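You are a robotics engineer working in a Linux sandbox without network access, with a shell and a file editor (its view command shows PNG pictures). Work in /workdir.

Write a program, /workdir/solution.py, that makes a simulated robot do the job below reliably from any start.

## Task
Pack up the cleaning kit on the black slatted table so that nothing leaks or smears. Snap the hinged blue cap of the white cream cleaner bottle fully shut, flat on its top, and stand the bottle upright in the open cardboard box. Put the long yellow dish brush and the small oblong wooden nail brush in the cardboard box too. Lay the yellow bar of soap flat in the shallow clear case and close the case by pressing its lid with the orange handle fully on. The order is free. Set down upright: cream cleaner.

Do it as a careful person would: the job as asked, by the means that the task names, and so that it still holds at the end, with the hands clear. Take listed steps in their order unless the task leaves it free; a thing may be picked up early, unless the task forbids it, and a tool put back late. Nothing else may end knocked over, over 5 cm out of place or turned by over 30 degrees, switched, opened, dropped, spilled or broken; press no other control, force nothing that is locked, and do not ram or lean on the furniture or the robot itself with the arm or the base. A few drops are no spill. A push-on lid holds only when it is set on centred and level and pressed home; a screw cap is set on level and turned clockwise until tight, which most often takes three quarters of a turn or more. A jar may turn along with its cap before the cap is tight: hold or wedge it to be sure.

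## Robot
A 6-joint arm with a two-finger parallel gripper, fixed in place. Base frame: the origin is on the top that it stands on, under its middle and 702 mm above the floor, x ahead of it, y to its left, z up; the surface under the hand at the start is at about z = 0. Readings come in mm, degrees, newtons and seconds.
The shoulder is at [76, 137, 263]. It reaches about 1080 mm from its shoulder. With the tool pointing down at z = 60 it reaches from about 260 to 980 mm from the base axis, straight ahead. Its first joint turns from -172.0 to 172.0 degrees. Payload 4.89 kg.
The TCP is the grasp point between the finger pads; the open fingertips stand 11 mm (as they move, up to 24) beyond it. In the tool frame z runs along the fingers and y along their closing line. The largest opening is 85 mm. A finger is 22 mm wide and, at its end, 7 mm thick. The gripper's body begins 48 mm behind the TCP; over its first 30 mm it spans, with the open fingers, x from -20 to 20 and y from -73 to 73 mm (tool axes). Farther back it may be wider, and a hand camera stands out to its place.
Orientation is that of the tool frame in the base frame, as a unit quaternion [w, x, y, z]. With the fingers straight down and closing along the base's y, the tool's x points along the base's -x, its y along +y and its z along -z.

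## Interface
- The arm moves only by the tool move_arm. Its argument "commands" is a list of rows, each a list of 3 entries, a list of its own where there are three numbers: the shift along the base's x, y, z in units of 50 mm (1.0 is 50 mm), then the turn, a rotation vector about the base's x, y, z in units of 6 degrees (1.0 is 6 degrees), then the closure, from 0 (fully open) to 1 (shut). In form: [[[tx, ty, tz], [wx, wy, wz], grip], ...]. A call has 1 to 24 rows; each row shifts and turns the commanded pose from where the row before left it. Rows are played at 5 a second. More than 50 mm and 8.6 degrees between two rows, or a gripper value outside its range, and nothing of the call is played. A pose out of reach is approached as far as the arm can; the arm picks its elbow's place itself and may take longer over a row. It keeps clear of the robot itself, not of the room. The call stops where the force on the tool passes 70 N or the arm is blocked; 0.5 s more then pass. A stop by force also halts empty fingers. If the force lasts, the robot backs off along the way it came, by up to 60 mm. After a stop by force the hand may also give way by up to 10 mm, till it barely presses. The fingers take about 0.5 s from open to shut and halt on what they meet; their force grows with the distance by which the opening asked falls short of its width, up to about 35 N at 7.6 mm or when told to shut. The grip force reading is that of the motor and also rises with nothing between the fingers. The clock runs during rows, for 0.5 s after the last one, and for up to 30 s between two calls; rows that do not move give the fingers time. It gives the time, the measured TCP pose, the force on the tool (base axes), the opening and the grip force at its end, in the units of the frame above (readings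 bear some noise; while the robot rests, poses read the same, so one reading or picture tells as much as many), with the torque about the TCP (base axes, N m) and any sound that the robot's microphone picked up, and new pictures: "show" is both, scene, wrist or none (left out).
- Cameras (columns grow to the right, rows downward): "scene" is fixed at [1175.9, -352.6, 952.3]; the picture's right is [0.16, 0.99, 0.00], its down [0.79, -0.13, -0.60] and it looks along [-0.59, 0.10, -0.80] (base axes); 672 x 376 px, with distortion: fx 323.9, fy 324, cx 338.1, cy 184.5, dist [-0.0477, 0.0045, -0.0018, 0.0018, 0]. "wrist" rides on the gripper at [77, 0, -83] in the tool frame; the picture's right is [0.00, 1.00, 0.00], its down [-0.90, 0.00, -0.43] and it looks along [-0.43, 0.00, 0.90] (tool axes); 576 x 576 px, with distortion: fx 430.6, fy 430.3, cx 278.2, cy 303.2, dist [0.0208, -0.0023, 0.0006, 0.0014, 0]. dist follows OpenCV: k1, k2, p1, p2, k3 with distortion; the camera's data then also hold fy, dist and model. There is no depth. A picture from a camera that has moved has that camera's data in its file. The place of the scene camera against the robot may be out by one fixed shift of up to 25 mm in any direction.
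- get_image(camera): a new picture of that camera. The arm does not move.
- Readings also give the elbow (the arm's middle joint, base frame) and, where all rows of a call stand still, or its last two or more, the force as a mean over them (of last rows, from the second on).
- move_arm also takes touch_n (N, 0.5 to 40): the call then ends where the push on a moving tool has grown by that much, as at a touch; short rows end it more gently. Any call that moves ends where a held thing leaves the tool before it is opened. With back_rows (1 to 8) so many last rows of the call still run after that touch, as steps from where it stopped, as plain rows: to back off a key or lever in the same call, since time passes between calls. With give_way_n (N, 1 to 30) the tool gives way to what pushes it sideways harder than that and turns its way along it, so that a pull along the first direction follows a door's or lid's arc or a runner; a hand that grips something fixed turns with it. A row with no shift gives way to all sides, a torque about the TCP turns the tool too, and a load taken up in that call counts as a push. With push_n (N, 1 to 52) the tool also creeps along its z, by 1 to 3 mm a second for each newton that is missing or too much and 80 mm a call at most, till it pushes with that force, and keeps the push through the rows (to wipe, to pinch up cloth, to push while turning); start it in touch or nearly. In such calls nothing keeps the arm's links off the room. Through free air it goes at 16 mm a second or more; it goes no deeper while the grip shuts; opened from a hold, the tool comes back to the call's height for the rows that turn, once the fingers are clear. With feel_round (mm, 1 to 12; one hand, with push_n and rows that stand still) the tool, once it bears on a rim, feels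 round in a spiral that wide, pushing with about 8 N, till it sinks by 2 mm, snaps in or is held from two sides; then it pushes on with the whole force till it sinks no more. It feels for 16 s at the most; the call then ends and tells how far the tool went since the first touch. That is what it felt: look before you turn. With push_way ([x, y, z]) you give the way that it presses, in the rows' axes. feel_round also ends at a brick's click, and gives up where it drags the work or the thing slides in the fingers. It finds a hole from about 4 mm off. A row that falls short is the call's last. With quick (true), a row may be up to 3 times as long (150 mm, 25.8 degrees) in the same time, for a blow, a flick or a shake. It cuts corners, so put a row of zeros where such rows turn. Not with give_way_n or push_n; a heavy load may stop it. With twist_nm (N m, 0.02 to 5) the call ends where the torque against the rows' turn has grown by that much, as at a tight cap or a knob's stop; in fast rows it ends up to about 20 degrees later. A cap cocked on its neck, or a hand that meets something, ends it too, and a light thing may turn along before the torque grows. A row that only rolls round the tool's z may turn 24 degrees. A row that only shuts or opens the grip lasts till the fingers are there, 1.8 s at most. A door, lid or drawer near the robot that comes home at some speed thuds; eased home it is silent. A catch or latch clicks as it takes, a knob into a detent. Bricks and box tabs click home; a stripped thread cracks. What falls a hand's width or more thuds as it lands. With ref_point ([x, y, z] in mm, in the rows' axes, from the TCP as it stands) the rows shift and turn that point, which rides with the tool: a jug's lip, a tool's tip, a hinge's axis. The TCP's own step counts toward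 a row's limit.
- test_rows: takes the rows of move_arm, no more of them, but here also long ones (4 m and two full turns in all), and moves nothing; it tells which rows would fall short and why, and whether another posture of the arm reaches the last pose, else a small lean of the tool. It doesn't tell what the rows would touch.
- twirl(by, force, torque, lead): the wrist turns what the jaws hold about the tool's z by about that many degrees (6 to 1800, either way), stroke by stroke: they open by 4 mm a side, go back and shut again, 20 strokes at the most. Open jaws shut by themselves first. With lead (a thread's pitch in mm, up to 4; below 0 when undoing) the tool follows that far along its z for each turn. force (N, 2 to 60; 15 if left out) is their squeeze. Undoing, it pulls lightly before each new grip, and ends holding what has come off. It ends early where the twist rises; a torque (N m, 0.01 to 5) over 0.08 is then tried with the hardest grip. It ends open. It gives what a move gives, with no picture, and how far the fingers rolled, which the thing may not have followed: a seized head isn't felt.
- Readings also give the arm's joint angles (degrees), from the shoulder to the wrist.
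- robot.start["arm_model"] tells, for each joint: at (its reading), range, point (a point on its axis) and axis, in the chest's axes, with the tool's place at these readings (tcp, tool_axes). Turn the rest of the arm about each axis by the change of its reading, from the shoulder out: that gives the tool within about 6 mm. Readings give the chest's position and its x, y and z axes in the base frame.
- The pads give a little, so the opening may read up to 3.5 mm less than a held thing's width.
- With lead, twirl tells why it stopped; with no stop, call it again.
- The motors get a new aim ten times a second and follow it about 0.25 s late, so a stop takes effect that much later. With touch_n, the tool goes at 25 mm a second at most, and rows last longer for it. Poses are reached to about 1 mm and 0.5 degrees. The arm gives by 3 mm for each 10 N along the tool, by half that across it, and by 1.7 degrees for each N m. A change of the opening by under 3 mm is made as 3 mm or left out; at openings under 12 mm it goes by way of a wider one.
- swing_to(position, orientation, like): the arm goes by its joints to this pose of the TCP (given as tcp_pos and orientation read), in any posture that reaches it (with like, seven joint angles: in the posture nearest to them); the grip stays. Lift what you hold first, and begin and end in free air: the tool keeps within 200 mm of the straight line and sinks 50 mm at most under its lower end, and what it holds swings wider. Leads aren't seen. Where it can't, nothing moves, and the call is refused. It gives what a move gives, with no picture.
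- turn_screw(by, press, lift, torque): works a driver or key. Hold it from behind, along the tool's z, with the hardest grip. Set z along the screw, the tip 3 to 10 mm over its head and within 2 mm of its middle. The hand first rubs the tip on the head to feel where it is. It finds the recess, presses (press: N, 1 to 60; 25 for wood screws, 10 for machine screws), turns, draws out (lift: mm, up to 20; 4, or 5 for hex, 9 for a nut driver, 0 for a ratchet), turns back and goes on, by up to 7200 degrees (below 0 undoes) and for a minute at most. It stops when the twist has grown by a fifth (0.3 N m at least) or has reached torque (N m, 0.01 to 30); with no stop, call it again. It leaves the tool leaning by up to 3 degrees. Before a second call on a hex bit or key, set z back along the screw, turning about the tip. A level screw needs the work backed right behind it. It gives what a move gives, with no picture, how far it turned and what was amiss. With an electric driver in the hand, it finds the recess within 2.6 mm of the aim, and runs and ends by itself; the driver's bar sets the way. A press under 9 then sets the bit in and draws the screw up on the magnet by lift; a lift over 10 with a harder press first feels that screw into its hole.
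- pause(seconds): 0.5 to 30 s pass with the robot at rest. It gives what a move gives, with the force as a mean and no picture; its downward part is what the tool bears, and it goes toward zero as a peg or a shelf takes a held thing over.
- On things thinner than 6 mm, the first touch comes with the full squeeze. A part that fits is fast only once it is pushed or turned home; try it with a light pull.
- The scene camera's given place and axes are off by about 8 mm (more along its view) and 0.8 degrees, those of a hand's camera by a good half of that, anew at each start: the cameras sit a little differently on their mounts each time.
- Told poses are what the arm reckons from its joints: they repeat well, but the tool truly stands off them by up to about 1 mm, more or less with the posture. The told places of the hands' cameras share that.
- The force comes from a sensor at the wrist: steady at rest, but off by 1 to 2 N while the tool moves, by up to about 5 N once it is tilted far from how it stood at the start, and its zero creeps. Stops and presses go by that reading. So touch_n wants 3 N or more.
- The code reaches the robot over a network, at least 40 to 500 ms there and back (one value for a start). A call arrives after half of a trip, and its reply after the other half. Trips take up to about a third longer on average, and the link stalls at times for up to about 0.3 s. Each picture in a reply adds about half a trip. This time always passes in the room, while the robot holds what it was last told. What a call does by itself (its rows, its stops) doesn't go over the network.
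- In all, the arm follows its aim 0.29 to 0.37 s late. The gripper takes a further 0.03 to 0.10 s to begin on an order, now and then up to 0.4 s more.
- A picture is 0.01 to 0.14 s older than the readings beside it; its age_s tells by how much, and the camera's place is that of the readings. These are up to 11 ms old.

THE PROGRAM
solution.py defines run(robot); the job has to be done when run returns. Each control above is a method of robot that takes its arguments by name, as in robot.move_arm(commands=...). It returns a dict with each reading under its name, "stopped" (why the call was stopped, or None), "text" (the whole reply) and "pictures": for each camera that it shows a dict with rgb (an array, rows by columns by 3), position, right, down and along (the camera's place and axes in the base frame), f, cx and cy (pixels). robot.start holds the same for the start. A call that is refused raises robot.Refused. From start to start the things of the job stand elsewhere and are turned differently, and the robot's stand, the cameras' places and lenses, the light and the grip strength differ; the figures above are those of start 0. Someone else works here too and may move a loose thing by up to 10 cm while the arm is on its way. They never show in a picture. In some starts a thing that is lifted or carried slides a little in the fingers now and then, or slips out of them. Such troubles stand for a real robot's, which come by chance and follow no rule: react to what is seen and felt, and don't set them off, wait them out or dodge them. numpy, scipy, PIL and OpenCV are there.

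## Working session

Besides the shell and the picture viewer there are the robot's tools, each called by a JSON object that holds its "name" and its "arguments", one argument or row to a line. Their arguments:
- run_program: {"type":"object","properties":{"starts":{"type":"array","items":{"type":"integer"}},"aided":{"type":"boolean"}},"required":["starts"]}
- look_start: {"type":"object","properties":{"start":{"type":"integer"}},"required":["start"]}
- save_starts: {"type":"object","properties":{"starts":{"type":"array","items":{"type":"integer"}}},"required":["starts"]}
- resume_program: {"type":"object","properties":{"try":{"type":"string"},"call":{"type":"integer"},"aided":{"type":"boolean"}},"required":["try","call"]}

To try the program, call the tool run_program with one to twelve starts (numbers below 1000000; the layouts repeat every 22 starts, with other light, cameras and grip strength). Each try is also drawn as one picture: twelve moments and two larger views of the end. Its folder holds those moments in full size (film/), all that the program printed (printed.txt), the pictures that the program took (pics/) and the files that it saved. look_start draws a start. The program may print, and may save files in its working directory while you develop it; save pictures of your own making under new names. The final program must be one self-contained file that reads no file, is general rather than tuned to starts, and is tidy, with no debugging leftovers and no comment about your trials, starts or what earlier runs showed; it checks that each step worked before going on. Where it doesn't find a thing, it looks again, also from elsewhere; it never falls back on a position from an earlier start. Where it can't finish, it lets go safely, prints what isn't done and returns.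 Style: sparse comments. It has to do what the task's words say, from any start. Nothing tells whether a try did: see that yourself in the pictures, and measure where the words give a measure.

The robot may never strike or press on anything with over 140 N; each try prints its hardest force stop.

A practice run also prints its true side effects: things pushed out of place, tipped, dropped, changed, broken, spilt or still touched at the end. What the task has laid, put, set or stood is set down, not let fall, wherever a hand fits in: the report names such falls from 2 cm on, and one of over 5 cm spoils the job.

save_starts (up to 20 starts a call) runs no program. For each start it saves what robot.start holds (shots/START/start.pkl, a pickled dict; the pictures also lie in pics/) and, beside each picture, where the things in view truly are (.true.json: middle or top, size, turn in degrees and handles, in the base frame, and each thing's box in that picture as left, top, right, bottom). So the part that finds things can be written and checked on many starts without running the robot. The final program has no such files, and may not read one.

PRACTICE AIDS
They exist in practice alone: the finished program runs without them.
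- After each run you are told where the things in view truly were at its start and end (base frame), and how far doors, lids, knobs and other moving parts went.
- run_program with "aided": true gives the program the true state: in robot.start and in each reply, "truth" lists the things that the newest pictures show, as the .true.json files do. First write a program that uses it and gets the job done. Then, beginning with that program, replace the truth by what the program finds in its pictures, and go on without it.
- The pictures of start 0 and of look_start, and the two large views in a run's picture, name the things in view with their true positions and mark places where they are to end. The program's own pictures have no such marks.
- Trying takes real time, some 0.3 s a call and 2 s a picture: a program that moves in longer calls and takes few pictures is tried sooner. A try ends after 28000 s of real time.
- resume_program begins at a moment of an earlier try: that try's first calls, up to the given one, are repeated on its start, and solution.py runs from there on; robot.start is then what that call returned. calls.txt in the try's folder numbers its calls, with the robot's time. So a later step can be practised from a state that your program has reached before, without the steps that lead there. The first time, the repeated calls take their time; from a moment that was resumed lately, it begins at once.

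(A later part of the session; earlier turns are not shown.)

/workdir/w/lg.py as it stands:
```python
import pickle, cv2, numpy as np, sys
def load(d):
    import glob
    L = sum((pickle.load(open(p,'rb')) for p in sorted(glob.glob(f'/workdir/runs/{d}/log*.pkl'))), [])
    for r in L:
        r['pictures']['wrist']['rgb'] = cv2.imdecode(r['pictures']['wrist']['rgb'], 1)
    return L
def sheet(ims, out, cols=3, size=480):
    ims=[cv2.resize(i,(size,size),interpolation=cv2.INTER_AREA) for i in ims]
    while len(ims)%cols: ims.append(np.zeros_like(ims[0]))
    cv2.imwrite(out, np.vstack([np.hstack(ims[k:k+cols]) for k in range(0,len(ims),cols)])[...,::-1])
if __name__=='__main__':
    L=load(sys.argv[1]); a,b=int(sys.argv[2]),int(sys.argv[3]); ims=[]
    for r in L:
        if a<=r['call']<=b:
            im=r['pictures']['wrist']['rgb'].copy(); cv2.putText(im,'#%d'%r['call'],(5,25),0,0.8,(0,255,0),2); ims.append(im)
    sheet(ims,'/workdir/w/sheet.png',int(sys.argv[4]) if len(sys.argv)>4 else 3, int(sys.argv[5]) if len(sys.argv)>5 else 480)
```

{"name": "run_program", "arguments": {
  "starts": [66,67,68,69,70,71,72,73,76,77,78,79]
}}

```text
start 66: the program ran to its end; ended at 436 s after 180 calls; force stops 0; side effects: none; picture: runs/029_start66/film.png
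truly, at the start (base frame, mm): cream cleaner flip lid middle [532.0, 24.0, 224.0], turned to 110.0 degrees (shut 0.0, open 150.0); cream cleaner middle [549.0, 49.0, 103.0], turned 145.0 degrees; carton top [820.0, -50.0, 6.0], turned 125.0 degrees; dish brush middle [187.0, -303.0, 20.0], turned 16.0 degrees; dispatch carton middle [821.0, -47.0, 65.0], turned 125.0 degrees; nail brush middle [522.0, -141.0, 17.0], turned -102.0 degrees; bar of soap middle [438.0, -217.0, 15.0], turned 94.0 degrees; clear case top [652.0, -345.0, 4.0], turned 140.0 degrees; clear case middle [652.0, -345.0, 17.0], turned 140.0 degrees; case handle middle [554.0, -592.0, 15.0], turned to -0.0 degrees (shut 0.0, open 180.0); clear case lid middle [565.0, -581.0, 7.0], turned -45.0 degrees
truly, at the end (base frame, mm): cream cleaner flip lid middle [746.0, -29.0, 216.0], turned to -0.0 degrees (shut 0.0, open 150.0); cream cleaner middle [746.0, -29.0, 109.0], turned 121.0 degrees; carton top [820.0, -50.0, 6.0], turned 125.0 degrees; dish brush middle [833.0, -28.0, 26.0], turned -43.0 degrees; dispatch carton middle [821.0, -47.0, 65.0], turned 125.0 degrees; nail brush middle [846.0, -127.0, 23.0], turned -33.0 degrees; bar of soap middle [651.0, -346.0, 19.0], turned 110.0 degrees; clear case top [652.0, -346.0, 4.0], turned 140.0 degrees; clear case middle [652.0, -346.0, 17.0], turned 140.0 degrees; utensil crock middle [1047.0, -240.0, 80.0], turned -45.0 degrees; clear case lid middle [651.0, -348.0, 35.0], turned -40.0 degrees; case handle middle [641.0, -360.0, 43.0], turned to 0.3 degrees (shut 0.0, open 180.0)
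truly, parts that move: cream cleaner flip lid turns from 0 (shut) to 150 (open) degrees: 110 at the start, -0 to 110 on the way, -0 at the end; case handle turns from 0 (shut) to 180 (open) degrees: -0 at the start, -0 to 0.5 on the way, 0.3 at the end
The cleaning kit is packed.

start 67: the program ran to its end; ended at 461 s after 183 calls; force stops 0; side effects: none; picture: runs/029_start67/film.png
truly, at the start (base frame, mm): cream cleaner flip lid middle [498.0, -34.0, 224.0], turned to 110.0 degrees (shut 0.0, open 150.0); cream cleaner middle [522.0, -54.0, 103.0], turned 50.0 degrees; carton top [821.0, -11.0, 6.0], turned -50.0 degrees; dish brush middle [257.0, -232.0, 20.0], turned -45.0 degrees; dispatch carton middle [820.0, -14.0, 65.0], turned -50.0 degrees; nail brush middle [534.0, -180.0, 17.0], turned 48.0 degrees; bar of soap middle [366.0, -223.0, 15.0], turned -66.0 degrees; clear case top [709.0, -274.0, 4.0], turned -52.0 degrees; clear case middle [709.0, -274.0, 17.0], turned -52.0 degrees; laundry brush middle [399.0, 202.0, 36.0], turned 50.0 degrees; laundry brush sleeve middle [397.0, 200.0, 16.0]; flat brush middle [376.0, 92.0, 13.0], turned 34.0 degrees; flat brush sleeve middle [373.0, 91.0, 8.0]; ladle sleeve middle [369.0, 266.0, 9.0]; shoe brush sleeve middle [534.0, 284.0, 12.0]; sauce ladle sleeve middle [271.0, 81.0, 7.0]
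truly, at the end (base frame, mm): cream cleaner flip lid middle [769.0, -10.0, 216.0], turned to -0.0 degrees (shut 0.0, open 150.0); cream cleaner middle [769.0, -10.0, 109.0], turned 92.0 degrees; carton top [821.0, -11.0, 6.0], turned -50.0 degrees; dish brush middle [847.0, 14.0, 26.0], turned 132.0 degrees; dispatch carton middle [820.0, -14.0, 65.0], turned -50.0 degrees; nail brush middle [844.0, -94.0, 23.0], turned -95.0 degrees; bar of soap middle [708.0, -274.0, 19.0], turned -82.0 degrees; clear case top [708.0, -275.0, 4.0], turned -52.0 degrees; clear case middle [708.0, -275.0, 17.0], turned -52.0 degrees; clear case lid middle [707.0, -276.0, 35.0], turned -52.0 degrees; case handle middle [694.0, -286.0, 43.0], turned to 0.4 degrees (shut 0.0, open 180.0)
truly, parts that move: cream cleaner flip lid turns from 0 (shut) to 150 (open) degrees: 110 at the start, -0 to 110 on the way, -0 at the end; case handle turns from 0 (shut) to 180 (open) degrees: -0 at the start, -0 to 0.7 on the way, 0.4 at the end
The cleaning kit is packed.

start 68: the program ran to its end; ended at 665 s after 254 calls; force stops 0; side effects: none; picture: runs/029_start68/film.png
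truly, at the start (base frame, mm): cream cleaner flip lid middle [494.0, 4.0, 224.0], turned to 110.0 degrees (shut 0.0, open 150.0); cream cleaner middle [473.0, 26.0, 103.0], turned -138.0 degrees; carton top [782.0, -41.0, 6.0], turned 134.0 degrees; dish brush middle [189.0, -276.0, 20.0], turned -82.0 degrees; dispatch carton middle [783.0, -37.0, 65.0], turned 134.0 degrees; nail brush middle [378.0, -526.0, 17.0], turned 47.0 degrees; bar of soap middle [477.0, -266.0, 15.0], turned 131.0 degrees; clear case top [714.0, -324.0, 4.0], turned -29.0 degrees; clear case middle [714.0, -324.0, 17.0], turned -29.0 degrees
truly, at the end (base frame, mm): cream cleaner flip lid middle [737.0, -52.0, 216.0], turned to -0.0 degrees (shut 0.0, open 150.0); cream cleaner middle [737.0, -52.0, 109.0], turned 127.0 degrees; carton top [782.0, -41.0, 6.0], turned 134.0 degrees; dish brush middle [788.0, -13.0, 26.0], turned -33.0 degrees; dispatch carton middle [783.0, -37.0, 65.0], turned 134.0 degrees; nail brush middle [812.0, -122.0, 23.0], turned -91.0 degrees; bar of soap middle [712.0, -326.0, 19.0], turned 121.0 degrees; clear case top [713.0, -327.0, 4.0], turned -29.0 degrees; clear case middle [713.0, -327.0, 17.0], turned -29.0 degrees; clear case lid middle [711.0, -329.0, 35.0], turned -29.0 degrees; case handle middle [704.0, -343.0, 44.0], turned to 4.1 degrees (shut 0.0, open 180.0); utensil crock middle [1047.0, -240.0, 80.0], turned -45.0 degrees
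truly, parts that move: cream cleaner flip lid turns from 0 (shut) to 150 (open) degrees: 110 at the start, -0 to 110 on the way, -0 at the end; case handle turns from 0 (shut) to 180 (open) degrees: -0 at the start, -0 to 37.2 on the way, 4.1 at the end
Setback in closing the case: the lid has tipped in the fingers
Setback in closing the case: the handle was not under the fingers
The cleaning kit is packed.

start 69: the program ran to its end; ended at 441 s after 177 calls; force stops 0; side effects: none; picture: runs/029_start69/film.png
truly, at the start (base frame, mm): cream cleaner flip lid middle [480.0, -19.0, 224.0], turned to 110.0 degrees (shut 0.0, open 150.0); cream cleaner middle [501.0, 3.0, 103.0], turned 136.0 degrees; dish brush middle [267.0, -276.0, 19.0], turned 153.0 degrees; dispatch carton middle [808.0, -8.0, 65.0], turned 137.0 degrees; nail brush middle [569.0, -139.0, 17.0], turned -176.0 degrees; bar of soap middle [349.0, -184.0, 15.0], turned -72.0 degrees; clear case top [740.0, -329.0, 4.0], turned 167.0 degrees; clear case middle [740.0, -329.0, 17.0], turned 167.0 degrees
truly, at the end (base frame, mm): cream cleaner flip lid middle [748.0, -4.0, 216.0], turned to -0.0 degrees (shut 0.0, open 150.0); cream cleaner middle [747.0, -4.0, 109.0], turned 139.0 degrees; carton top [808.0, -11.0, 6.0], turned 137.0 degrees; dish brush middle [825.0, 26.0, 26.0], turned 145.0 degrees; dispatch carton middle [808.0, -8.0, 65.0], turned 137.0 degrees; nail brush middle [850.0, -80.0, 23.0], turned 159.0 degrees; bar of soap middle [741.0, -328.0, 19.0], turned -43.0 degrees; clear case top [740.0, -328.0, 4.0], turned 167.0 degrees; clear case middle [740.0, -328.0, 17.0], turned 167.0 degrees; clear case lid middle [740.0, -330.0,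 35.0], turned -13.0 degrees; case handle middle [737.0, -345.0, 43.0], turned to 0.5 degrees (shut 0.0, open 180.0)
truly, parts that move: cream cleaner flip lid turns from 0 (shut) to 150 (open) degrees: 110 at the start, -0 to 110 on the way, -0 at the end; case handle turns from 0 (shut) to 180 (open) degrees: -0 at the start, -0 to 0.6 on the way, 0.5 at the end
The cleaning kit is packed.

start 70: the program ran to its end; ended at 548 s after 226 calls; force stops 0; side effects: none; picture: runs/029_start70/film.png
truly, at the start (base frame, mm): cream cleaner flip lid middle [543.0, 9.0, 224.0], turned to 110.0 degrees (shut 0.0, open 150.0); cream cleaner middle [520.0, 30.0, 103.0], turned -132.0 degrees; carton top [824.0, -85.0, 6.0], turned -54.0 degrees; dish brush middle [267.0, -404.0, 20.0], turned 139.0 degrees; dispatch carton middle [823.0, -89.0, 65.0], turned -54.0 degrees; nail brush middle [437.0, -143.0, 17.0], turned -66.0 degrees; bar of soap middle [331.0, -264.0, 15.0], turned 44.0 degrees; clear case top [649.0, -305.0, 4.0], turned 158.0 degrees; clear case middle [649.0, -305.0, 17.0], turned 158.0 degrees
truly, at the end (base frame, mm): cream cleaner flip lid middle [785.0, -84.0, 216.0], turned to -0.0 degrees (shut 0.0, open 150.0); cream cleaner middle [785.0, -84.0, 109.0], turned -174.0 degrees; carton top [824.0, -85.0, 6.0], turned -54.0 degrees; dish brush middle [851.0, -57.0, 26.0], turned 134.0 degrees; dispatch carton middle [823.0, -88.0, 65.0], turned -54.0 degrees; nail brush middle [849.0, -163.0, 23.0], turned -32.0 degrees; bar of soap middle [649.0, -306.0, 19.0], turned 7.0 degrees; clear case top [648.0, -305.0, 4.0], turned 158.0 degrees; clear case middle [648.0, -305.0, 17.0], turned 158.0 degrees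; utensil crock middle [1047.0, -240.0, 80.0], turned -45.0 degrees; clear case lid middle [648.0, -307.0, 35.0], turned -22.0 degrees; case handle middle [642.0, -322.0, 43.0], turned to 0.5 degrees (shut 0.0, open 180.0)
truly, parts that move: cream cleaner flip lid turns from 0 (shut) to 150 (open) degrees: 110 at the start, -0 to 110 on the way, -0 at the end; case handle turns from 0 (shut) to 180 (open) degrees: -0 at the start, -0 to 0.6 on the way, 0.5 at the end
Setback in packing the dish brush: the dish brush is not where it was
Setback in standing the bottle in the box: the bottle came to bear 25 mm too high
The cleaning kit is packed.

start 71: the program ran to its end; ended at 424 s after 184 calls; force stops 0; side effects: none; picture: runs/029_start71/film.png
truly, at the start (base frame, mm): cream cleaner flip lid middle [463.0, -43.0, 224.0], turned to 110.0 degrees (shut 0.0, open 150.0); cream cleaner middle [438.0, -60.0, 103.0], turned -56.0 degrees; carton top [765.0, 6.0, 6.0], turned 146.0 degrees; dish brush middle [245.0, -386.0, 20.0], turned 180.0 degrees; dispatch carton middle [765.0, 9.0, 65.0], turned 146.0 degrees; nail brush middle [582.0, -248.0, 17.0], turned 73.0 degrees; bar of soap middle [465.0, -296.0, 15.0], turned -130.0 degrees; clear case top [710.0, -374.0, 4.0], turned 64.0 degrees; clear case middle [710.0, -374.0, 17.0], turned 64.0 degrees
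truly, at the end (base frame, mm): cream cleaner flip lid middle [714.0, -3.0, 216.0], turned to -0.0 degrees (shut 0.0, open 150.0); cream cleaner middle [714.0, -3.0, 109.0], turned -59.0 degrees; carton top [765.0, 6.0, 6.0], turned 146.0 degrees; dish brush middle [776.0, 45.0, 26.0], turned 154.0 degrees; dispatch carton middle [765.0, 9.0, 65.0], turned 146.0 degrees; nail brush middle [817.0, -56.0, 23.0], turned -12.0 degrees; bar of soap middle [709.0, -375.0, 19.0], turned -146.0 degrees; clear case top [709.0, -375.0, 4.0], turned 64.0 degrees; clear case middle [709.0, -375.0, 17.0], turned 64.0 degrees
truly, parts that move: cream cleaner flip lid turns from 0 (shut) to 150 (open) degrees: 110 at the start, -0 to 110 on the way, -0 at the end; case handle turns from 0 (shut) to 180 (open) degrees: -0 at the start, -0 to 0.6 on the way, 0.5 at the end
The cleaning kit is packed.

start 72: the program ran to its end; ended at 441 s after 182 calls; force stops 0; side effects: none; picture: runs/029_start72/film.png
truly, at the start (base frame, mm): cream cleaner flip lid middle [559.0, -4.0, 224.0], turned to 110.0 degrees (shut 0.0, open 150.0); cream cleaner middle [540.0, 20.0, 103.0], turned -142.0 degrees; carton top [806.0, -85.0, 6.0], turned -45.0 degrees; dish brush middle [280.0, -393.0, 20.0], turned -53.0 degrees; dispatch carton middle [806.0, -88.0, 65.0], turned -45.0 degrees; nail brush middle [423.0, -112.0, 17.0], turned 28.0 degrees; bar of soap middle [372.0, -259.0, 15.0], turned -155.0 degrees; clear case top [635.0, -345.0, 4.0], turned 151.0 degrees; clear case middle [635.0, -345.0, 17.0], turned 151.0 degrees; laundry brush middle [363.0, 167.0, 36.0], turned 50.0 degrees; shoe brush sleeve middle [498.0, 249.0, 12.0]; laundry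 brush sleeve middle [362.0, 165.0, 16.0]; ladle sleeve middle [334.0, 231.0, 9.0]; flat brush middle [340.0, 57.0, 13.0], turned 34.0 degrees
truly, at the end (base frame, mm): cream cleaner flip lid middle [721.0, -67.0, 216.0], turned to -0.0 degrees (shut 0.0, open 150.0); cream cleaner middle [721.0, -67.0, 109.0], turned 139.0 degrees; carton top [806.0, -84.0, 6.0], turned -45.0 degrees; dish brush middle [816.0, -59.0, 26.0], turned -33.0 degrees; dispatch carton middle [806.0, -88.0, 65.0], turned -45.0 degrees; nail brush middle [846.0, -156.0, 23.0], turned -22.0 degrees; bar of soap middle [634.0, -345.0, 19.0], turned -180.0 degrees; clear case top [635.0, -345.0, 4.0], turned 150.0 degrees; clear case middle [635.0, -345.0, 17.0], turned 150.0 degrees; clear case lid middle [634.0, -347.0, 35.0], turned -29.0 degrees; case handle middle [627.0, -361.0, 43.0], turned to 0.3 degrees (shut 0.0, open 180.0); utensil crock middle [1047.0, -240.0, 80.0], turned -45.0 degrees
truly, parts that move: cream cleaner flip lid turns from 0 (shut) to 150 (open) degrees: 110 at the start, -0 to 110 on the way, -0 at the end; case handle turns from 0 (shut) to 180 (open) degrees: -0 at the start, -0 to 0.5 on the way, 0.3 at the end
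The cleaning kit is packed.

start 73: the program ran to its end; ended at 404 s after 180 calls; force stops 0; side effects: none; picture: runs/029_start73/film.png
truly, at the start (base frame, mm): cream cleaner flip lid middle [518.0, 90.0, 224.0], turned to 110.0 degrees (shut 0.0, open 150.0); cream cleaner middle [549.0, 86.0, 103.0], turned 84.0 degrees; carton top [793.0, -12.0, 6.0], turned -39.0 degrees; dish brush middle [344.0, -372.0, 20.0], turned -112.0 degrees; dispatch carton middle [793.0, -16.0, 65.0], turned -39.0 degrees; nail brush middle [647.0, -412.0, 17.0], turned 148.0 degrees; bar of soap middle [452.0, -214.0, 15.0], turned 141.0 degrees; clear case top [707.0, -283.0, 4.0], turned -45.0 degrees; clear case middle [707.0, -283.0, 17.0], turned -45.0 degrees
truly, at the end (base frame, mm): cream cleaner flip lid middle [734.0, -29.0, 216.0], turned to -0.0 degrees (shut 0.0, open 150.0); cream cleaner middle [734.0, -29.0, 109.0], turned 135.0 degrees; carton top [793.0, -12.0, 6.0], turned -39.0 degrees; dish brush middle [802.0, 15.0, 26.0], turned 150.0 degrees; dispatch carton middle [793.0, -16.0, 65.0], turned -39.0 degrees; nail brush middle [839.0, -80.0, 23.0], turned 163.0 degrees; bar of soap middle [706.0, -284.0, 19.0], turned 166.0 degrees; clear case top [707.0, -284.0, 4.0], turned -45.0 degrees; clear case middle [707.0, -284.0, 17.0], turned -45.0 degrees; clear case lid middle [705.0, -286.0, 35.0], turned -45.0 degrees; case handle middle [694.0, -297.0, 43.0], turned to 0.5 degrees (shut 0.0, open 180.0)
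truly, parts that move: cream cleaner flip lid turns from 0 (shut) to 150 (open) degrees: 110 at the start, -0 to 110 on the way, -0 at the end; case handle turns from 0 (shut) to 180 (open) degrees: -0 at the start, -0 to 0.5 on the way, 0.5 at the end
The cleaning kit is packed.

start 76: the program ran to its end; ended at 488 s after 208 calls; force stops 0; side effects: none; picture: runs/029_start76/film.png
truly, at the start (base frame, mm): cream cleaner flip lid middle [459.0, -64.0, 224.0], turned to 110.0 degrees (shut 0.0, open 150.0); cream cleaner middle [480.0, -86.0, 103.0], turned 44.0 degrees; carton top [762.0, 31.0, 6.0], turned -44.0 degrees; dish brush middle [293.0, -399.0, 20.0], turned -43.0 degrees; dispatch carton middle [762.0, 28.0, 65.0], turned -44.0 degrees; nail brush middle [458.0, -276.0, 17.0], turned -144.0 degrees; bar of soap middle [397.0, -168.0, 15.0], turned -130.0 degrees; clear case top [720.0, -389.0, 4.0], turned -41.0 degrees; clear case middle [720.0, -389.0, 17.0], turned -41.0 degrees
truly, at the end (base frame, mm): cream cleaner flip lid middle [678.0, 46.0, 216.0], turned to -0.0 degrees (shut 0.0, open 150.0); cream cleaner middle [679.0, 46.0, 109.0], turned -50.0 degrees; carton top [762.0, 30.0, 6.0], turned -44.0 degrees; dish brush middle [773.0, 21.0, 26.0], turned -50.0 degrees; dispatch carton middle [762.0, 26.0, 65.0], turned -44.0 degrees; nail brush middle [791.0, -86.0, 23.0], turned 141.0 degrees; bar of soap middle [720.0, -390.0, 19.0], turned -71.0 degrees; clear case top [720.0, -389.0, 4.0], turned -41.0 degrees; clear case middle [720.0, -389.0, 17.0], turned -41.0 degrees
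truly, parts that move: cream cleaner flip lid turns from 0 (shut) to 150 (open) degrees: 110 at the start, -0 to 110 on the way, -0 at the end; case handle turns from 0 (shut) to 180 (open) degrees: -0 at the start, -0 to 0.4 on the way, 0.2 at the end
Setback in packing the nail brush: it slipped out of the fingers
Setback in packing the nail brush: there is no room to move the nail brush
The cleaning kit is packed.

start 77: the program ran to its end; ended at 820 s after 337 calls; force stops 0; side effects: none; picture: runs/029_start77/film.png
truly, at the start (base frame, mm): cream cleaner flip lid middle [653.0, -70.0, 224.0], turned to 110.0 degrees (shut 0.0, open 150.0); cream cleaner middle [682.0, -61.0, 103.0], turned 106.0 degrees; carton top [972.0, -136.0, 6.0], turned -38.0 degrees; dish brush middle [465.0, -486.0, 20.0], turned 84.0 degrees; dispatch carton middle [972.0, -140.0, 65.0], turned -38.0 degrees; nail brush middle [412.0, -296.0, 17.0], turned 136.0 degrees; bar of soap middle [574.0, -218.0, 15.0], turned -176.0 degrees; clear case top [808.0, -340.0, 4.0], turned -32.0 degrees; clear case middle [808.0, -340.0, 17.0], turned -32.0 degrees
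truly, at the end (base frame, mm): cream cleaner flip lid middle [905.0, -143.0, 216.0], turned to -0.0 degrees (shut 0.0, open 150.0); cream cleaner middle [905.0, -143.0, 109.0], turned -14.0 degrees; carton top [972.0, -136.0, 6.0], turned -38.0 degrees; dish brush middle [986.0, -99.0, 26.0], turned 151.0 degrees; dispatch carton middle [972.0, -139.0, 65.0], turned -38.0 degrees; nail brush middle [998.0, -195.0, 23.0], turned -173.0 degrees; bar of soap middle [809.0, -341.0, 19.0], turned 178.0 degrees; clear case top [809.0, -341.0, 4.0], turned -32.0 degrees; clear case middle [809.0, -341.0, 17.0], turned -32.0 degrees; clear case lid middle [808.0, -343.0, 35.0], turned -32.0 degrees; case handle middle [800.0, -356.0, 42.0], turned to 0.1 degrees (shut 0.0, open 180.0); utensil crock middle [1188.0, -311.0, 80.0], turned -45.0 degrees
truly, parts that move: cream cleaner flip lid turns from 0 (shut) to 150 (open) degrees: 110 at the start, -0 to 110 on the way, -0 at the end; case handle turns from 0 (shut) to 180 (open) degrees: -0 at the start, -0 to 0.5 on the way, 0.1 at the end; soap button slides from 0 (shut) to 3 (open) mm: -0 at the start, -0 to -0 on the way, -0 at the end
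Setback in packing the nail brush: it slipped out of the fingers
Setback in standing the bottle in the box: it slipped out of the fingers
Setback in standing the bottle in the box: the fingers met something at the bottle
Setback in standing the bottle in the box: stopped in row 24: the held thing left the tool; the commanded pose is now the measured one
Setback in standing the bottle in the box: the fingers met something at the bottle
Setback in standing the bottle in the box: the fingers met something at the bottle
Setback in standing the bottle in the box: the fingers met something at the bottle
The cleaning kit is packed.

start 78: the program ran to its end; ended at 466 s after 203 calls; force stops 0; side effects: none; picture: runs/029_start78/film.png
truly, at the start (base frame, mm): cream cleaner flip lid middle [475.0, 37.0, 224.0], turned to 110.0 degrees (shut 0.0, open 150.0); cream cleaner middle [498.0, 17.0, 103.0], turned 48.0 degrees; carton top [882.0, -71.0, 6.0], turned -55.0 degrees; dish brush middle [398.0, -419.0, 20.0], turned 157.0 degrees; dispatch carton middle [881.0, -74.0, 65.0], turned -55.0 degrees; nail brush middle [488.0, -287.0, 17.0], turned -170.0 degrees; bar of soap middle [401.0, -220.0, 15.0], turned 84.0 degrees; clear case top [742.0, -318.0, 4.0], turned -45.0 degrees; clear case middle [742.0, -318.0, 17.0], turned -45.0 degrees; laundry brush middle [434.0, 167.0, 36.0], turned 50.0 degrees; ladle sleeve middle [405.0, 231.0, 9.0]; shoe brush sleeve middle [569.0, 248.0, 12.0]; laundry brush sleeve middle [432.0, 165.0, 16.0]; wok turner middle [347.0, 318.0, 9.0], turned 55.0 degrees; nylon pot brush middle [248.0, 316.0, 37.0], turned 49.0 degrees; sisal pot brush middle [265.0, 313.0, 17.0], turned 54.0 degrees
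truly, at the end (base frame, mm): cream cleaner flip lid middle [822.0, -68.0, 216.0], turned to -0.0 degrees (shut 0.0, open 150.0); cream cleaner middle [822.0, -67.0, 109.0], turned -52.0 degrees; carton top [883.0, -71.0, 6.0], turned -55.0 degrees; dish brush middle [904.0, -55.0, 26.0], turned 133.0 degrees; dispatch carton middle [881.0, -74.0, 65.0], turned -55.0 degrees; nail brush middle [908.0, -148.0, 23.0], turned 147.0 degrees; bar of soap middle [744.0, -319.0, 19.0], turned 105.0 degrees; clear case top [742.0, -319.0, 4.0], turned -45.0 degrees; clear case middle [742.0, -319.0, 17.0], turned -45.0 degrees; clear case lid middle [741.0, -320.0, 35.0], turned -45.0 degrees; case handle middle [730.0, -332.0, 43.0], turned to 0.5 degrees (shut 0.0, open 180.0); utensil crock middle [1117.0, -240.0, 80.0], turned -45.0 degrees
truly, parts that move: cream cleaner flip lid turns from 0 (shut) to 150 (open) degrees: 110 at the start, -0 to 110 on the way, -0 at the end; case handle turns from 0 (shut) to 180 (open) degrees: -0 at the start, -0 to 0.5 on the way, 0.5 at the end
Setback in laying the soap in the case: the soap is not where it was
The cleaning kit is packed.

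start 79: the program ran to its end; ended at 598 s after 221 calls; force stops 0; side effects: none; picture: runs/029_start79/film.png
truly, at the start (base frame, mm): cream cleaner flip lid middle [695.0, -46.0, 224.0], turned to 110.0 degrees (shut 0.0, open 150.0); cream cleaner middle [722.0, -60.0, 103.0], turned 62.0 degrees; carton top [994.0, -113.0, 6.0], turned -42.0 degrees; dish brush middle [287.0, -345.0, 20.0], turned -170.0 degrees; dispatch carton middle [993.0, -117.0, 65.0], turned -42.0 degrees; nail brush middle [400.0, -521.0, 17.0], turned 100.0 degrees; bar of soap middle [580.0, -309.0, 15.0], turned 20.0 degrees; clear case top [859.0, -340.0, 4.0], turned -37.0 degrees; clear case middle [859.0, -340.0, 17.0], turned -37.0 degrees
truly, at the end (base frame, mm): cream cleaner flip lid middle [908.0, -102.0, 216.0], turned to -0.0 degrees (shut 0.0, open 150.0); cream cleaner middle [909.0, -102.0, 109.0], turned -37.0 degrees; carton top [994.0, -113.0, 6.0], turned -42.0 degrees; dish brush middle [1008.0, -79.0, 26.0], turned 139.0 degrees; dispatch carton middle [993.0, -117.0, 65.0], turned -42.0 degrees; nail brush middle [1016.0, -175.0, 23.0], turned 4.0 degrees; bar of soap middle [859.0, -340.0, 19.0], turned -6.0 degrees; clear case top [859.0, -342.0, 4.0], turned -37.0 degrees; clear case middle [859.0, -342.0, 17.0], turned -37.0 degrees; clear case lid middle [857.0, -343.0, 35.0], turned -37.0 degrees; case handle middle [848.0, -356.0, 42.0], turned to 0.2 degrees (shut 0.0, open 180.0)
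truly, parts that move: cream cleaner flip lid turns from 0 (shut) to 150 (open) degrees: 110 at the start, 0 to 110 on the way, -0 at the end; case handle turns from 0 (shut) to 180 (open) degrees: -0 at the start, -0 to 0.4 on the way, 0.2 at the end
Setback in closing the case: it slipped out of the fingers
The cleaning kit is packed.
```

View /workdir/runs/029_start77/film.png

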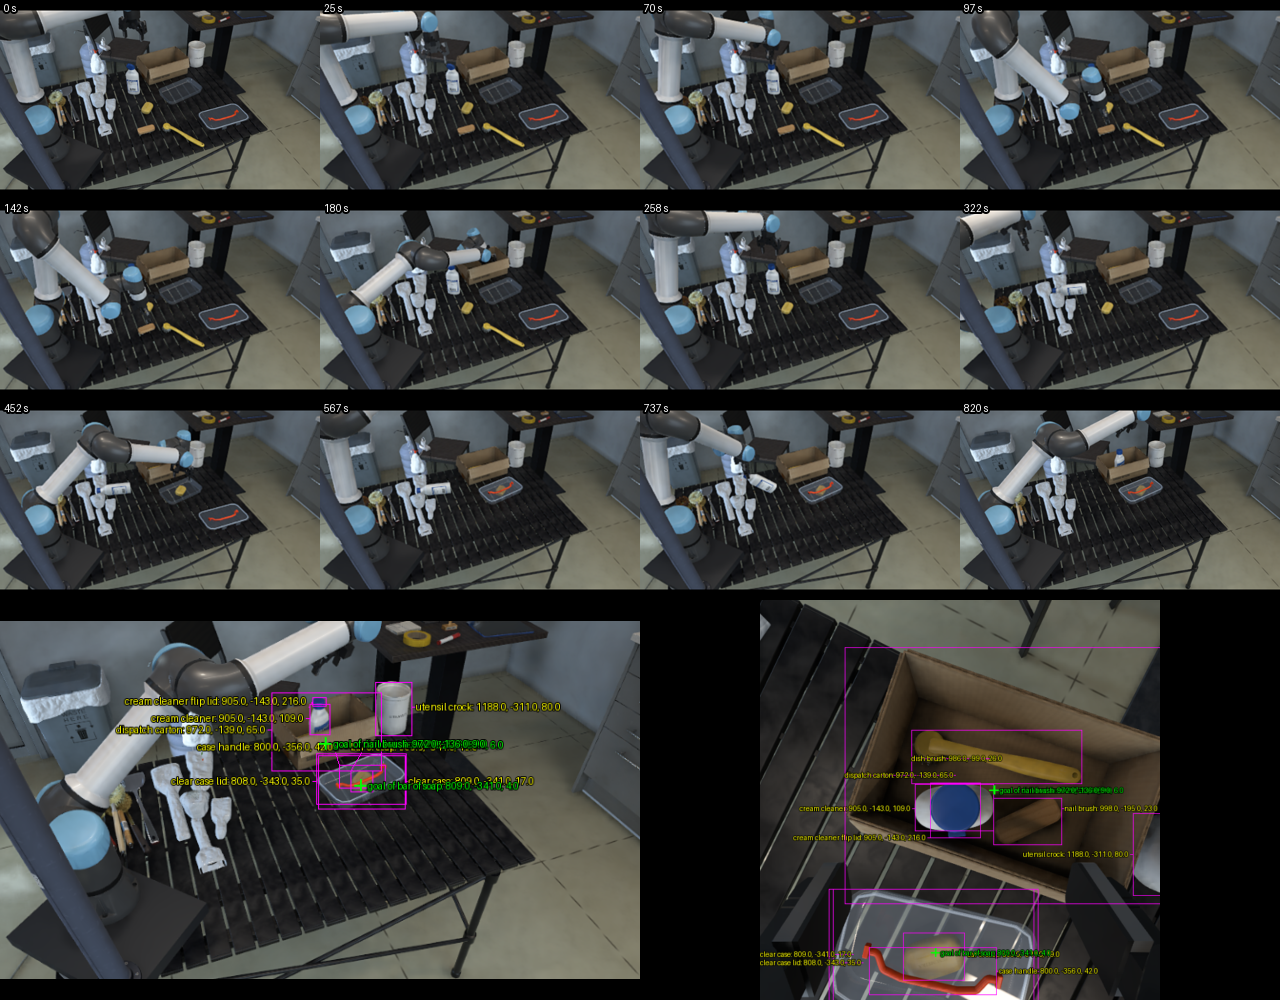

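View /workdir/runs/029_start76/film.png

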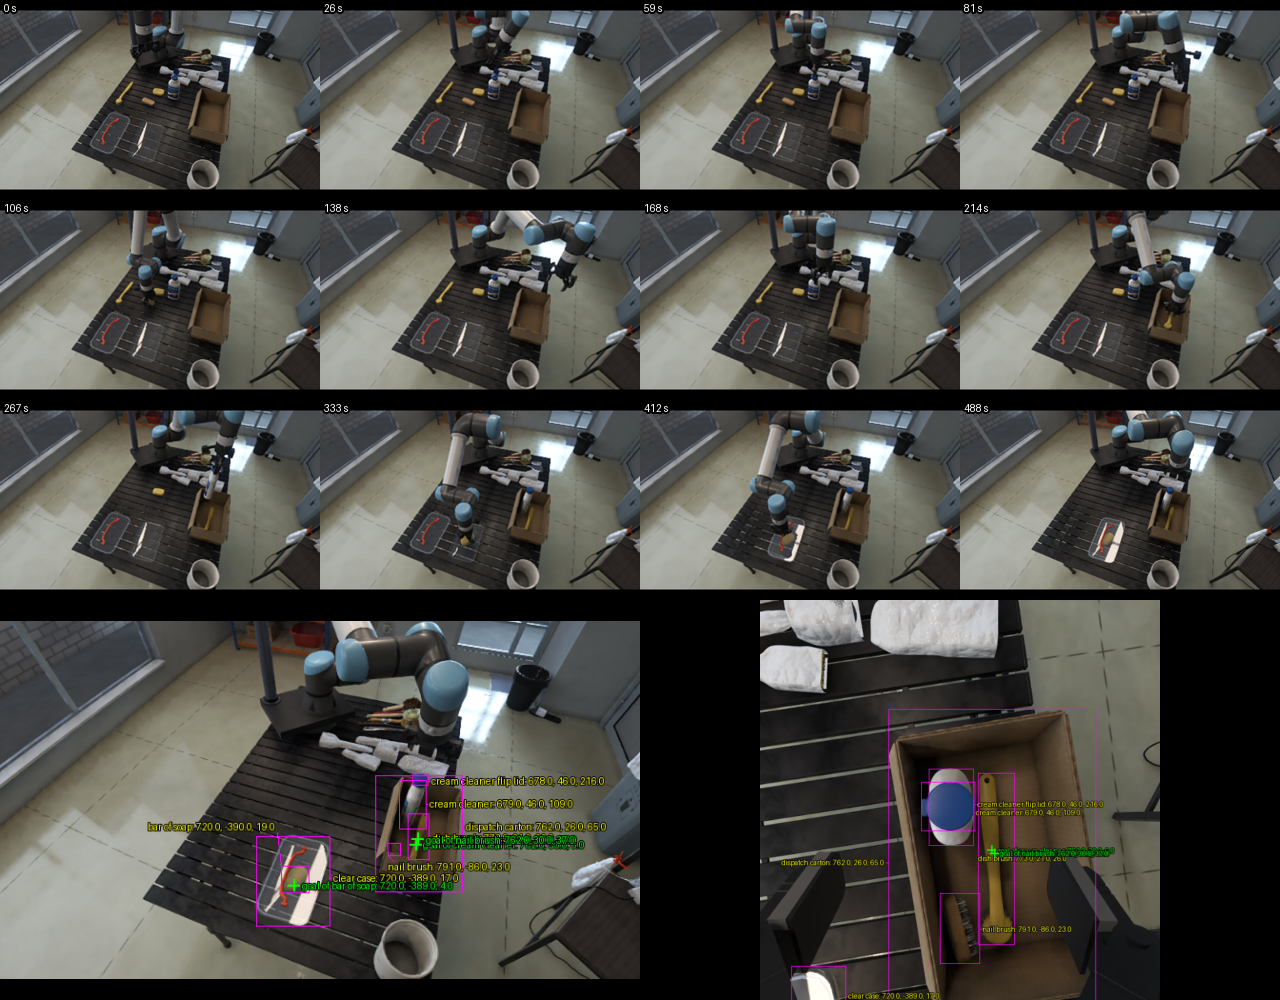

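View /workdir/runs/029_start71/film.png

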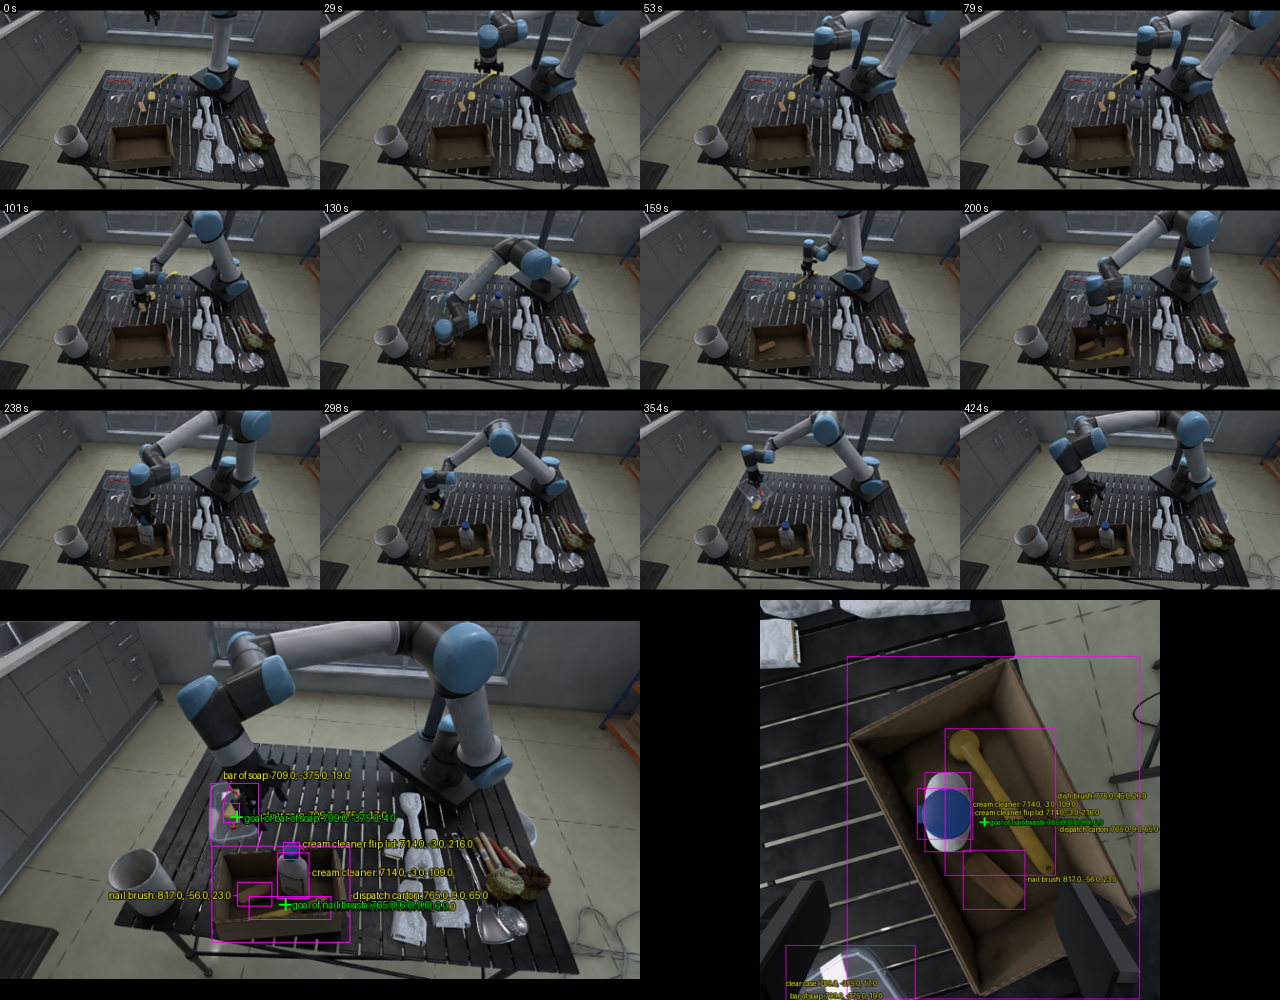

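```bash
cd /workdir/runs/029_start77; ls; ls pics | wc -l; ls pics | head -5; ls film; sed -n 1,12p calls.txt | cut -c1-220; grep -n -iE "heard|thud|snap|click" ../029_start7[16]/calls.txt | cut -c1-260
```

```text
calls.txt
film
film.png
pics
printed.txt
solution.py
222
000_scene.json
000_scene.png
000_wrist.json
000_wrist.png
001_wrist.json
00_0s.png
01_25s.png
02_70s.png
03_97s.png
04_142s.png
05_180s.png
06_258s.png
07_322s.png
08_452s.png
09_567s.png
10_737s.png
11_820s.png
1 5.1 s move_arm
2 8.6 s move_arm
3 12.7 s move_arm
4 15.3 s move_arm
5 18.8 s move_arm
6 21.9 s move_arm
7 25.4 s move_arm
8 29.9 s move_arm
9 34.6 s move_arm
10 43.8 s move_arm
11 45.9 s move_arm
12 49.6 s move_arm
```

```bash
cd /workdir/runs/029_start77; cat pics/100_wrist.json; echo; python - <<'E'
import json,glob
for p in sorted(glob.glob('pics/*_wrist.json')):
    j=json.load(open(p)); pos=j['position']
    print(p[5:8],[round(v) for v in pos], end=' | ')
E
```

```text
000 [524, -147, 532] | 001 [224, -357, 590] | 003 [593, -483, 589] | 004 [646, -280, 580] | 006 [654, -46, 598] | 007 [502, -33, 598] | 009 [507, -243, 510] | 010 [450, -132, 470] | 012 [320, 25, 424] | 013 [475, -216, 469] | 015 [685, -58, 447] | 018 [600, -7, 403] | 021 [602, -7, 342] | 041 [683, -60, 447] | 043 [981, -136, 500] | 044 [416, -296, 414] | 047 [456, -338, 219] | 054 [456, -339, 138] | 066 [976, -135, 500] | 068 [416, -295, 470] | 069 [628, -235, 408] | 071 [467, -80, 408] | 073 [467, -331, 219] | 077 [468, -331, 137] | 084 [1050, -145, 308] | 095 [1051, -144, 285] | 097 [977, -135, 499] | 098 [468, -490, 410] | 101 [476, -402, 209] | 107 [476, -400, 128] | 113 [892, -86, 309] | 123 [891, -88, 276] | 126 [976, -135, 498] | 127 [686, -60, 447] | 131 [608, -82, 387] | 136 [609, -83, 306] | 141 [608, -82, 448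] | 148 [976, -139, 498] | 150 [688, -64, 540] | 151 [868, -243, 468] | 152 [618, -312, 468] | 153 [599, 62, 699] | 154 [514, -262, 607] | 156 [272, -22, 606] | 157 [594, 68, 540] | 158 [349, 1, 470] | 159 [414, 252, 470] | 163 [546, 153, 254] | 174 [974, -139, 498] | 175 [600, 67, 539] | 176 [735, -148, 469] | 177 [475, -158, 469] | 180 [548, 152, 255] | 185 [547, 152, 174] | 197 [810, -343, 363] | 199 [576, -220, 404] | 202 [497, -224, 205] | 204 [497, -223, 124] | 208 [731, -339, 160] | 217 [732, -338, 210] | 220 [807, -343, 363] | 221 [807, -344, 404] | 223 [810, -337, 363] | 224 [712, -648, 344] | 229 [630, -600, 201] | 234 [630, -599, 119] | 239 [629, -600, 184] | 240 [653, -552, 184] | 241 [672, -505, 184] | 242 [687, -457, 184] | 243 [701, -411, 185] | 245 [711, -361, 184] | 246 [717, -315, 185] | 247 [716, -315, 178] | 252 [717, -314, 132] | 269 [717, -315, 226] | 272 [975, -134, 499] | 273 [673, -44, 540] | 274 [898, 78, 469] | 275 [677, 211, 470] | 276 [612, 53, 699] | 278 [623, 388, 607] | 279 [323, 226, 607] | 280 [607, 53, 540] | 281 [391, 185, 470] | 282 [618, 309, 468] | 285 [558, 132, 253] | 296 [974, -139, 500] | 297 [615, 46, 540] | 298 [754, -167, 469] | 299 [496, -182, 468] | 302 [558, 129, 254] | 312 [975, -139, 500] | 313 [615, 44, 539] | 314 [757, -166, 470] | 315 [499, -185, 469] | 318 [559, 128, 255] | 323 [558, 129, 175] | 334 [975, -138, 498] | 336 [616, 43, 540] | 337 [758, -166, 469] | 338 [499, -186, 469] | 340 [559, 129, 255] | 345 [558, 129, 174] | 355 [797, -120, 374] | 364 [796, -120, 314] | 368 [908, -146, 446] | 371 [831, -119, 407] | 373 [832, -118, 347] | 379 [905, -140, 446] | cat: pics/100_wrist.json: No such file or directory
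```

```bash
cd /workdir/w; python - <<'E'
import cv2
from lg import sheet
ims=[]
for k in (141,157,163,180,185,280,285,302,318,323,340,345):
    im=cv2.imread(f'/workdir/runs/029_start77/pics/{k:03d}_wrist.png')[...,::-1].copy(); cv2.putText(im,str(k),(5,25),0,0.8,(0,255,0),2); ims.append(im)
sheet(ims,'sheet.png',4,380)
E
```

```text
(no output)
```

View /workdir/w/sheet.png

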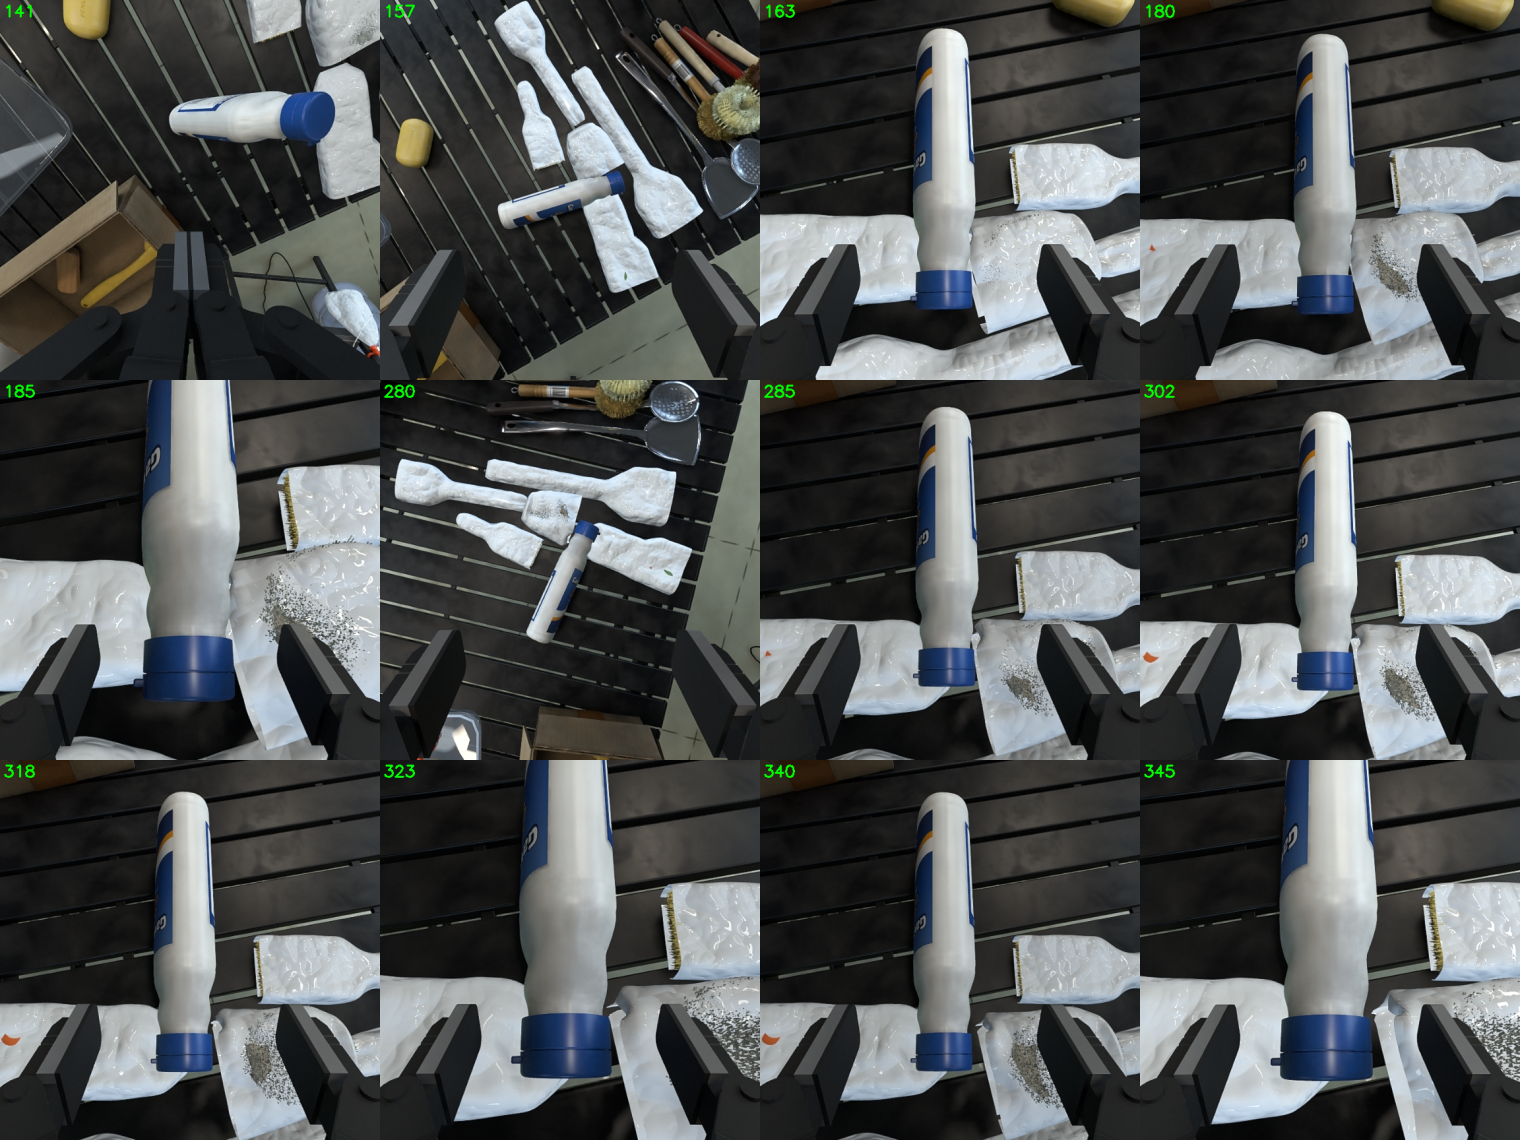

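```bash
cd /workdir/w; cat > pl.py <<'E'
import json,glob,sys,cv2
from lg import sheet
d='/workdir/runs/'+sys.argv[1]
if len(sys.argv)==2:
    for p in sorted(glob.glob(d+'/pics/*_wrist.json')):
        print(p[-14:-11],*[round(v) for v in json.load(open(p))['position']], end=' | ')
else:
    ims=[]
    for k in map(int,sys.argv[2:]):
        im=cv2.imread(f'{d}/pics/{k:03d}_wrist.png')[...,::-1].copy(); cv2.putText(im,str(k),(5,25),0,0.8,(0,255,0),2); ims.append(im)
    sheet(ims,'sheet.png',4,380)
E
python pl.py 029_start70; echo; echo; python pl.py 029_start68
```

```text
000 452 -299 522 | 001 224 -358 588 | 003 593 -483 590 | 004 646 -281 580 | 006 654 -46 599 | 007 502 -32 598 | 009 508 -243 511 | 010 449 -132 469 | 012 322 25 424 | 013 474 -217 470 | 015 522 32 446 | 018 617 44 402 | 021 617 44 343 | 038 522 31 447 | 039 827 -86 499 | 041 439 -140 414 | 044 404 -73 206 | 050 405 -74 124 | 057 795 -106 301 | 068 795 -107 280 | 071 823 -82 499 | 072 271 -400 409 | 075 201 -348 210 | 080 202 -348 129 | 091 823 -81 499 | 093 268 -402 408 | 094 222 -328 409 | 096 156 -272 210 | 102 157 -274 129 | 108 758 -16 309 | 119 758 -16 278 | 121 824 -81 499 | 123 520 32 447 | 126 584 -16 387 | 132 583 -16 305 | 137 794 -162 458 | 143 582 -16 342 | 149 827 -87 500 | 150 523 28 539 | 152 727 -124 469 | 153 490 -227 469 | 155 573 -25 387 | 161 573 -25 305 | 165 793 -161 458 | 175 793 -161 393 | 177 648 -309 364 | 179 329 -269 404 | 182 383 -213 206 | 188 386 -212 124 | 192 725 -295 159 | 201 724 -295 208 | 203 651 -304 364 | 204 651 -305 404 | 207 645 -307 363 | 208 564 -580 343 | 211 498 -539 212 | 217 499 -539 133 | 222 498 -539 196 | 223 522 -491 197 | 224 539 -444 197 | 225 553 -395 197 | 226 562 -348 197 | 227 567 -302 197 | 229 567 -301 190 | 235 568 -301 145 | 248 568 -301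 239 | 250 783 -83 446 | 252 709 -93 408 | 254 709 -94 346 | 260 782 -86 447 | 

000 365 -68 543 | 001 224 -358 589 | 003 594 -482 589 | 004 645 -281 581 | 006 655 -46 599 | 007 502 -32 598 | 009 508 -244 511 | 010 449 -133 469 | 012 321 25 424 | 014 475 -218 470 | 015 475 29 446 | 018 572 30 402 | 021 572 29 343 | 039 474 27 447 | 041 786 -36 500 | 042 380 -524 415 | 047 310 -601 205 | 052 309 -600 124 | 059 814 -21 300 | 069 814 -22 295 | 072 784 -36 499 | 073 190 -268 410 | 076 179 -210 210 | 079 179 -212 129 | 085 723 6 313 | 096 723 6 280 | 098 780 -37 500 | 100 472 27 446 | 103 528 -27 388 | 109 529 -27 306 | 115 680 -105 458 | 125 679 -104 394 | 128 711 -326 363 | 129 475 -270 405 | 131 426 -208 205 | 137 426 -208 124 | 142 674 -256 161 | 151 674 -256 210 | 153 713 -320 363 | 154 713 -320 404 | 157 716 -324 363 | 158 567 -582 344 | 162 499 -540 214 | 167 499 -537 132 | 172 499 -537 197 | 173 535 -496 197 | 174 565 -452 196 | 175 591 -405 197 | 177 616 -357 196 | 178 635 -309 197 | 179 634 -309 190 | 183 634 -309 146 | 187 537 -500 249 | 193 498 -538 212 | 203 564 -581 470 | 204 351 -638 409 | 205 409 -423 408 | 206 711 -320 364 | 208 713 -320 405 | 210 714 -330 364 | 211 564 -587 469 | 212 406 -742 409 | 213 347 -527 409 | 216 604 -543 166 | 224 566 -581 470 | 226 721 -425 410 | 227 504 -368 407 | 228 712 -324 364 | 229 710 -325 405 | 231 714 -330 364 | 232 564 -587 469 | 234 407 -742 409 | 235 346 -526 408 | 238 495 -542 212 | 243 495 -541 131 | 249 496 -541 197 | 250 531 -499 197 | 251 561 -455 197 | 252 590 -409 197 | 253 613 -361 197 | 254 632 -313 198 | 255 632 -312 191 | 262 632 -312 147 | 279 632 -312 238 | 281 734 -48 446 | 284 690 9 407 | 286 689 9 347 | 291 735 -50 447 | 
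```

```bash
cd /workdir/w; python pl.py 029_start70 121 137 149 165 175 250 > /dev/null; cp sheet.png s70.png; python pl.py 029_start68 179 183 187 193 211 216 | cat; python - <<'E'
import cv2,numpy as np
from lg import sheet
ims=[]
for d,ks in (('70',(121,137,165,250)),('68',(183,211,216,238))):
    for k in ks:
        im=cv2.imread(f'/workdir/runs/029_start{d}/pics/{k:03d}_wrist.png')[...,::-1].copy(); cv2.putText(im,f'{d}/{k}',(5,25),0,0.8,(0,255,0),2); ims.append(im)
sheet(ims,'sheet.png',4,380)
E
```

```text
(no output)
```

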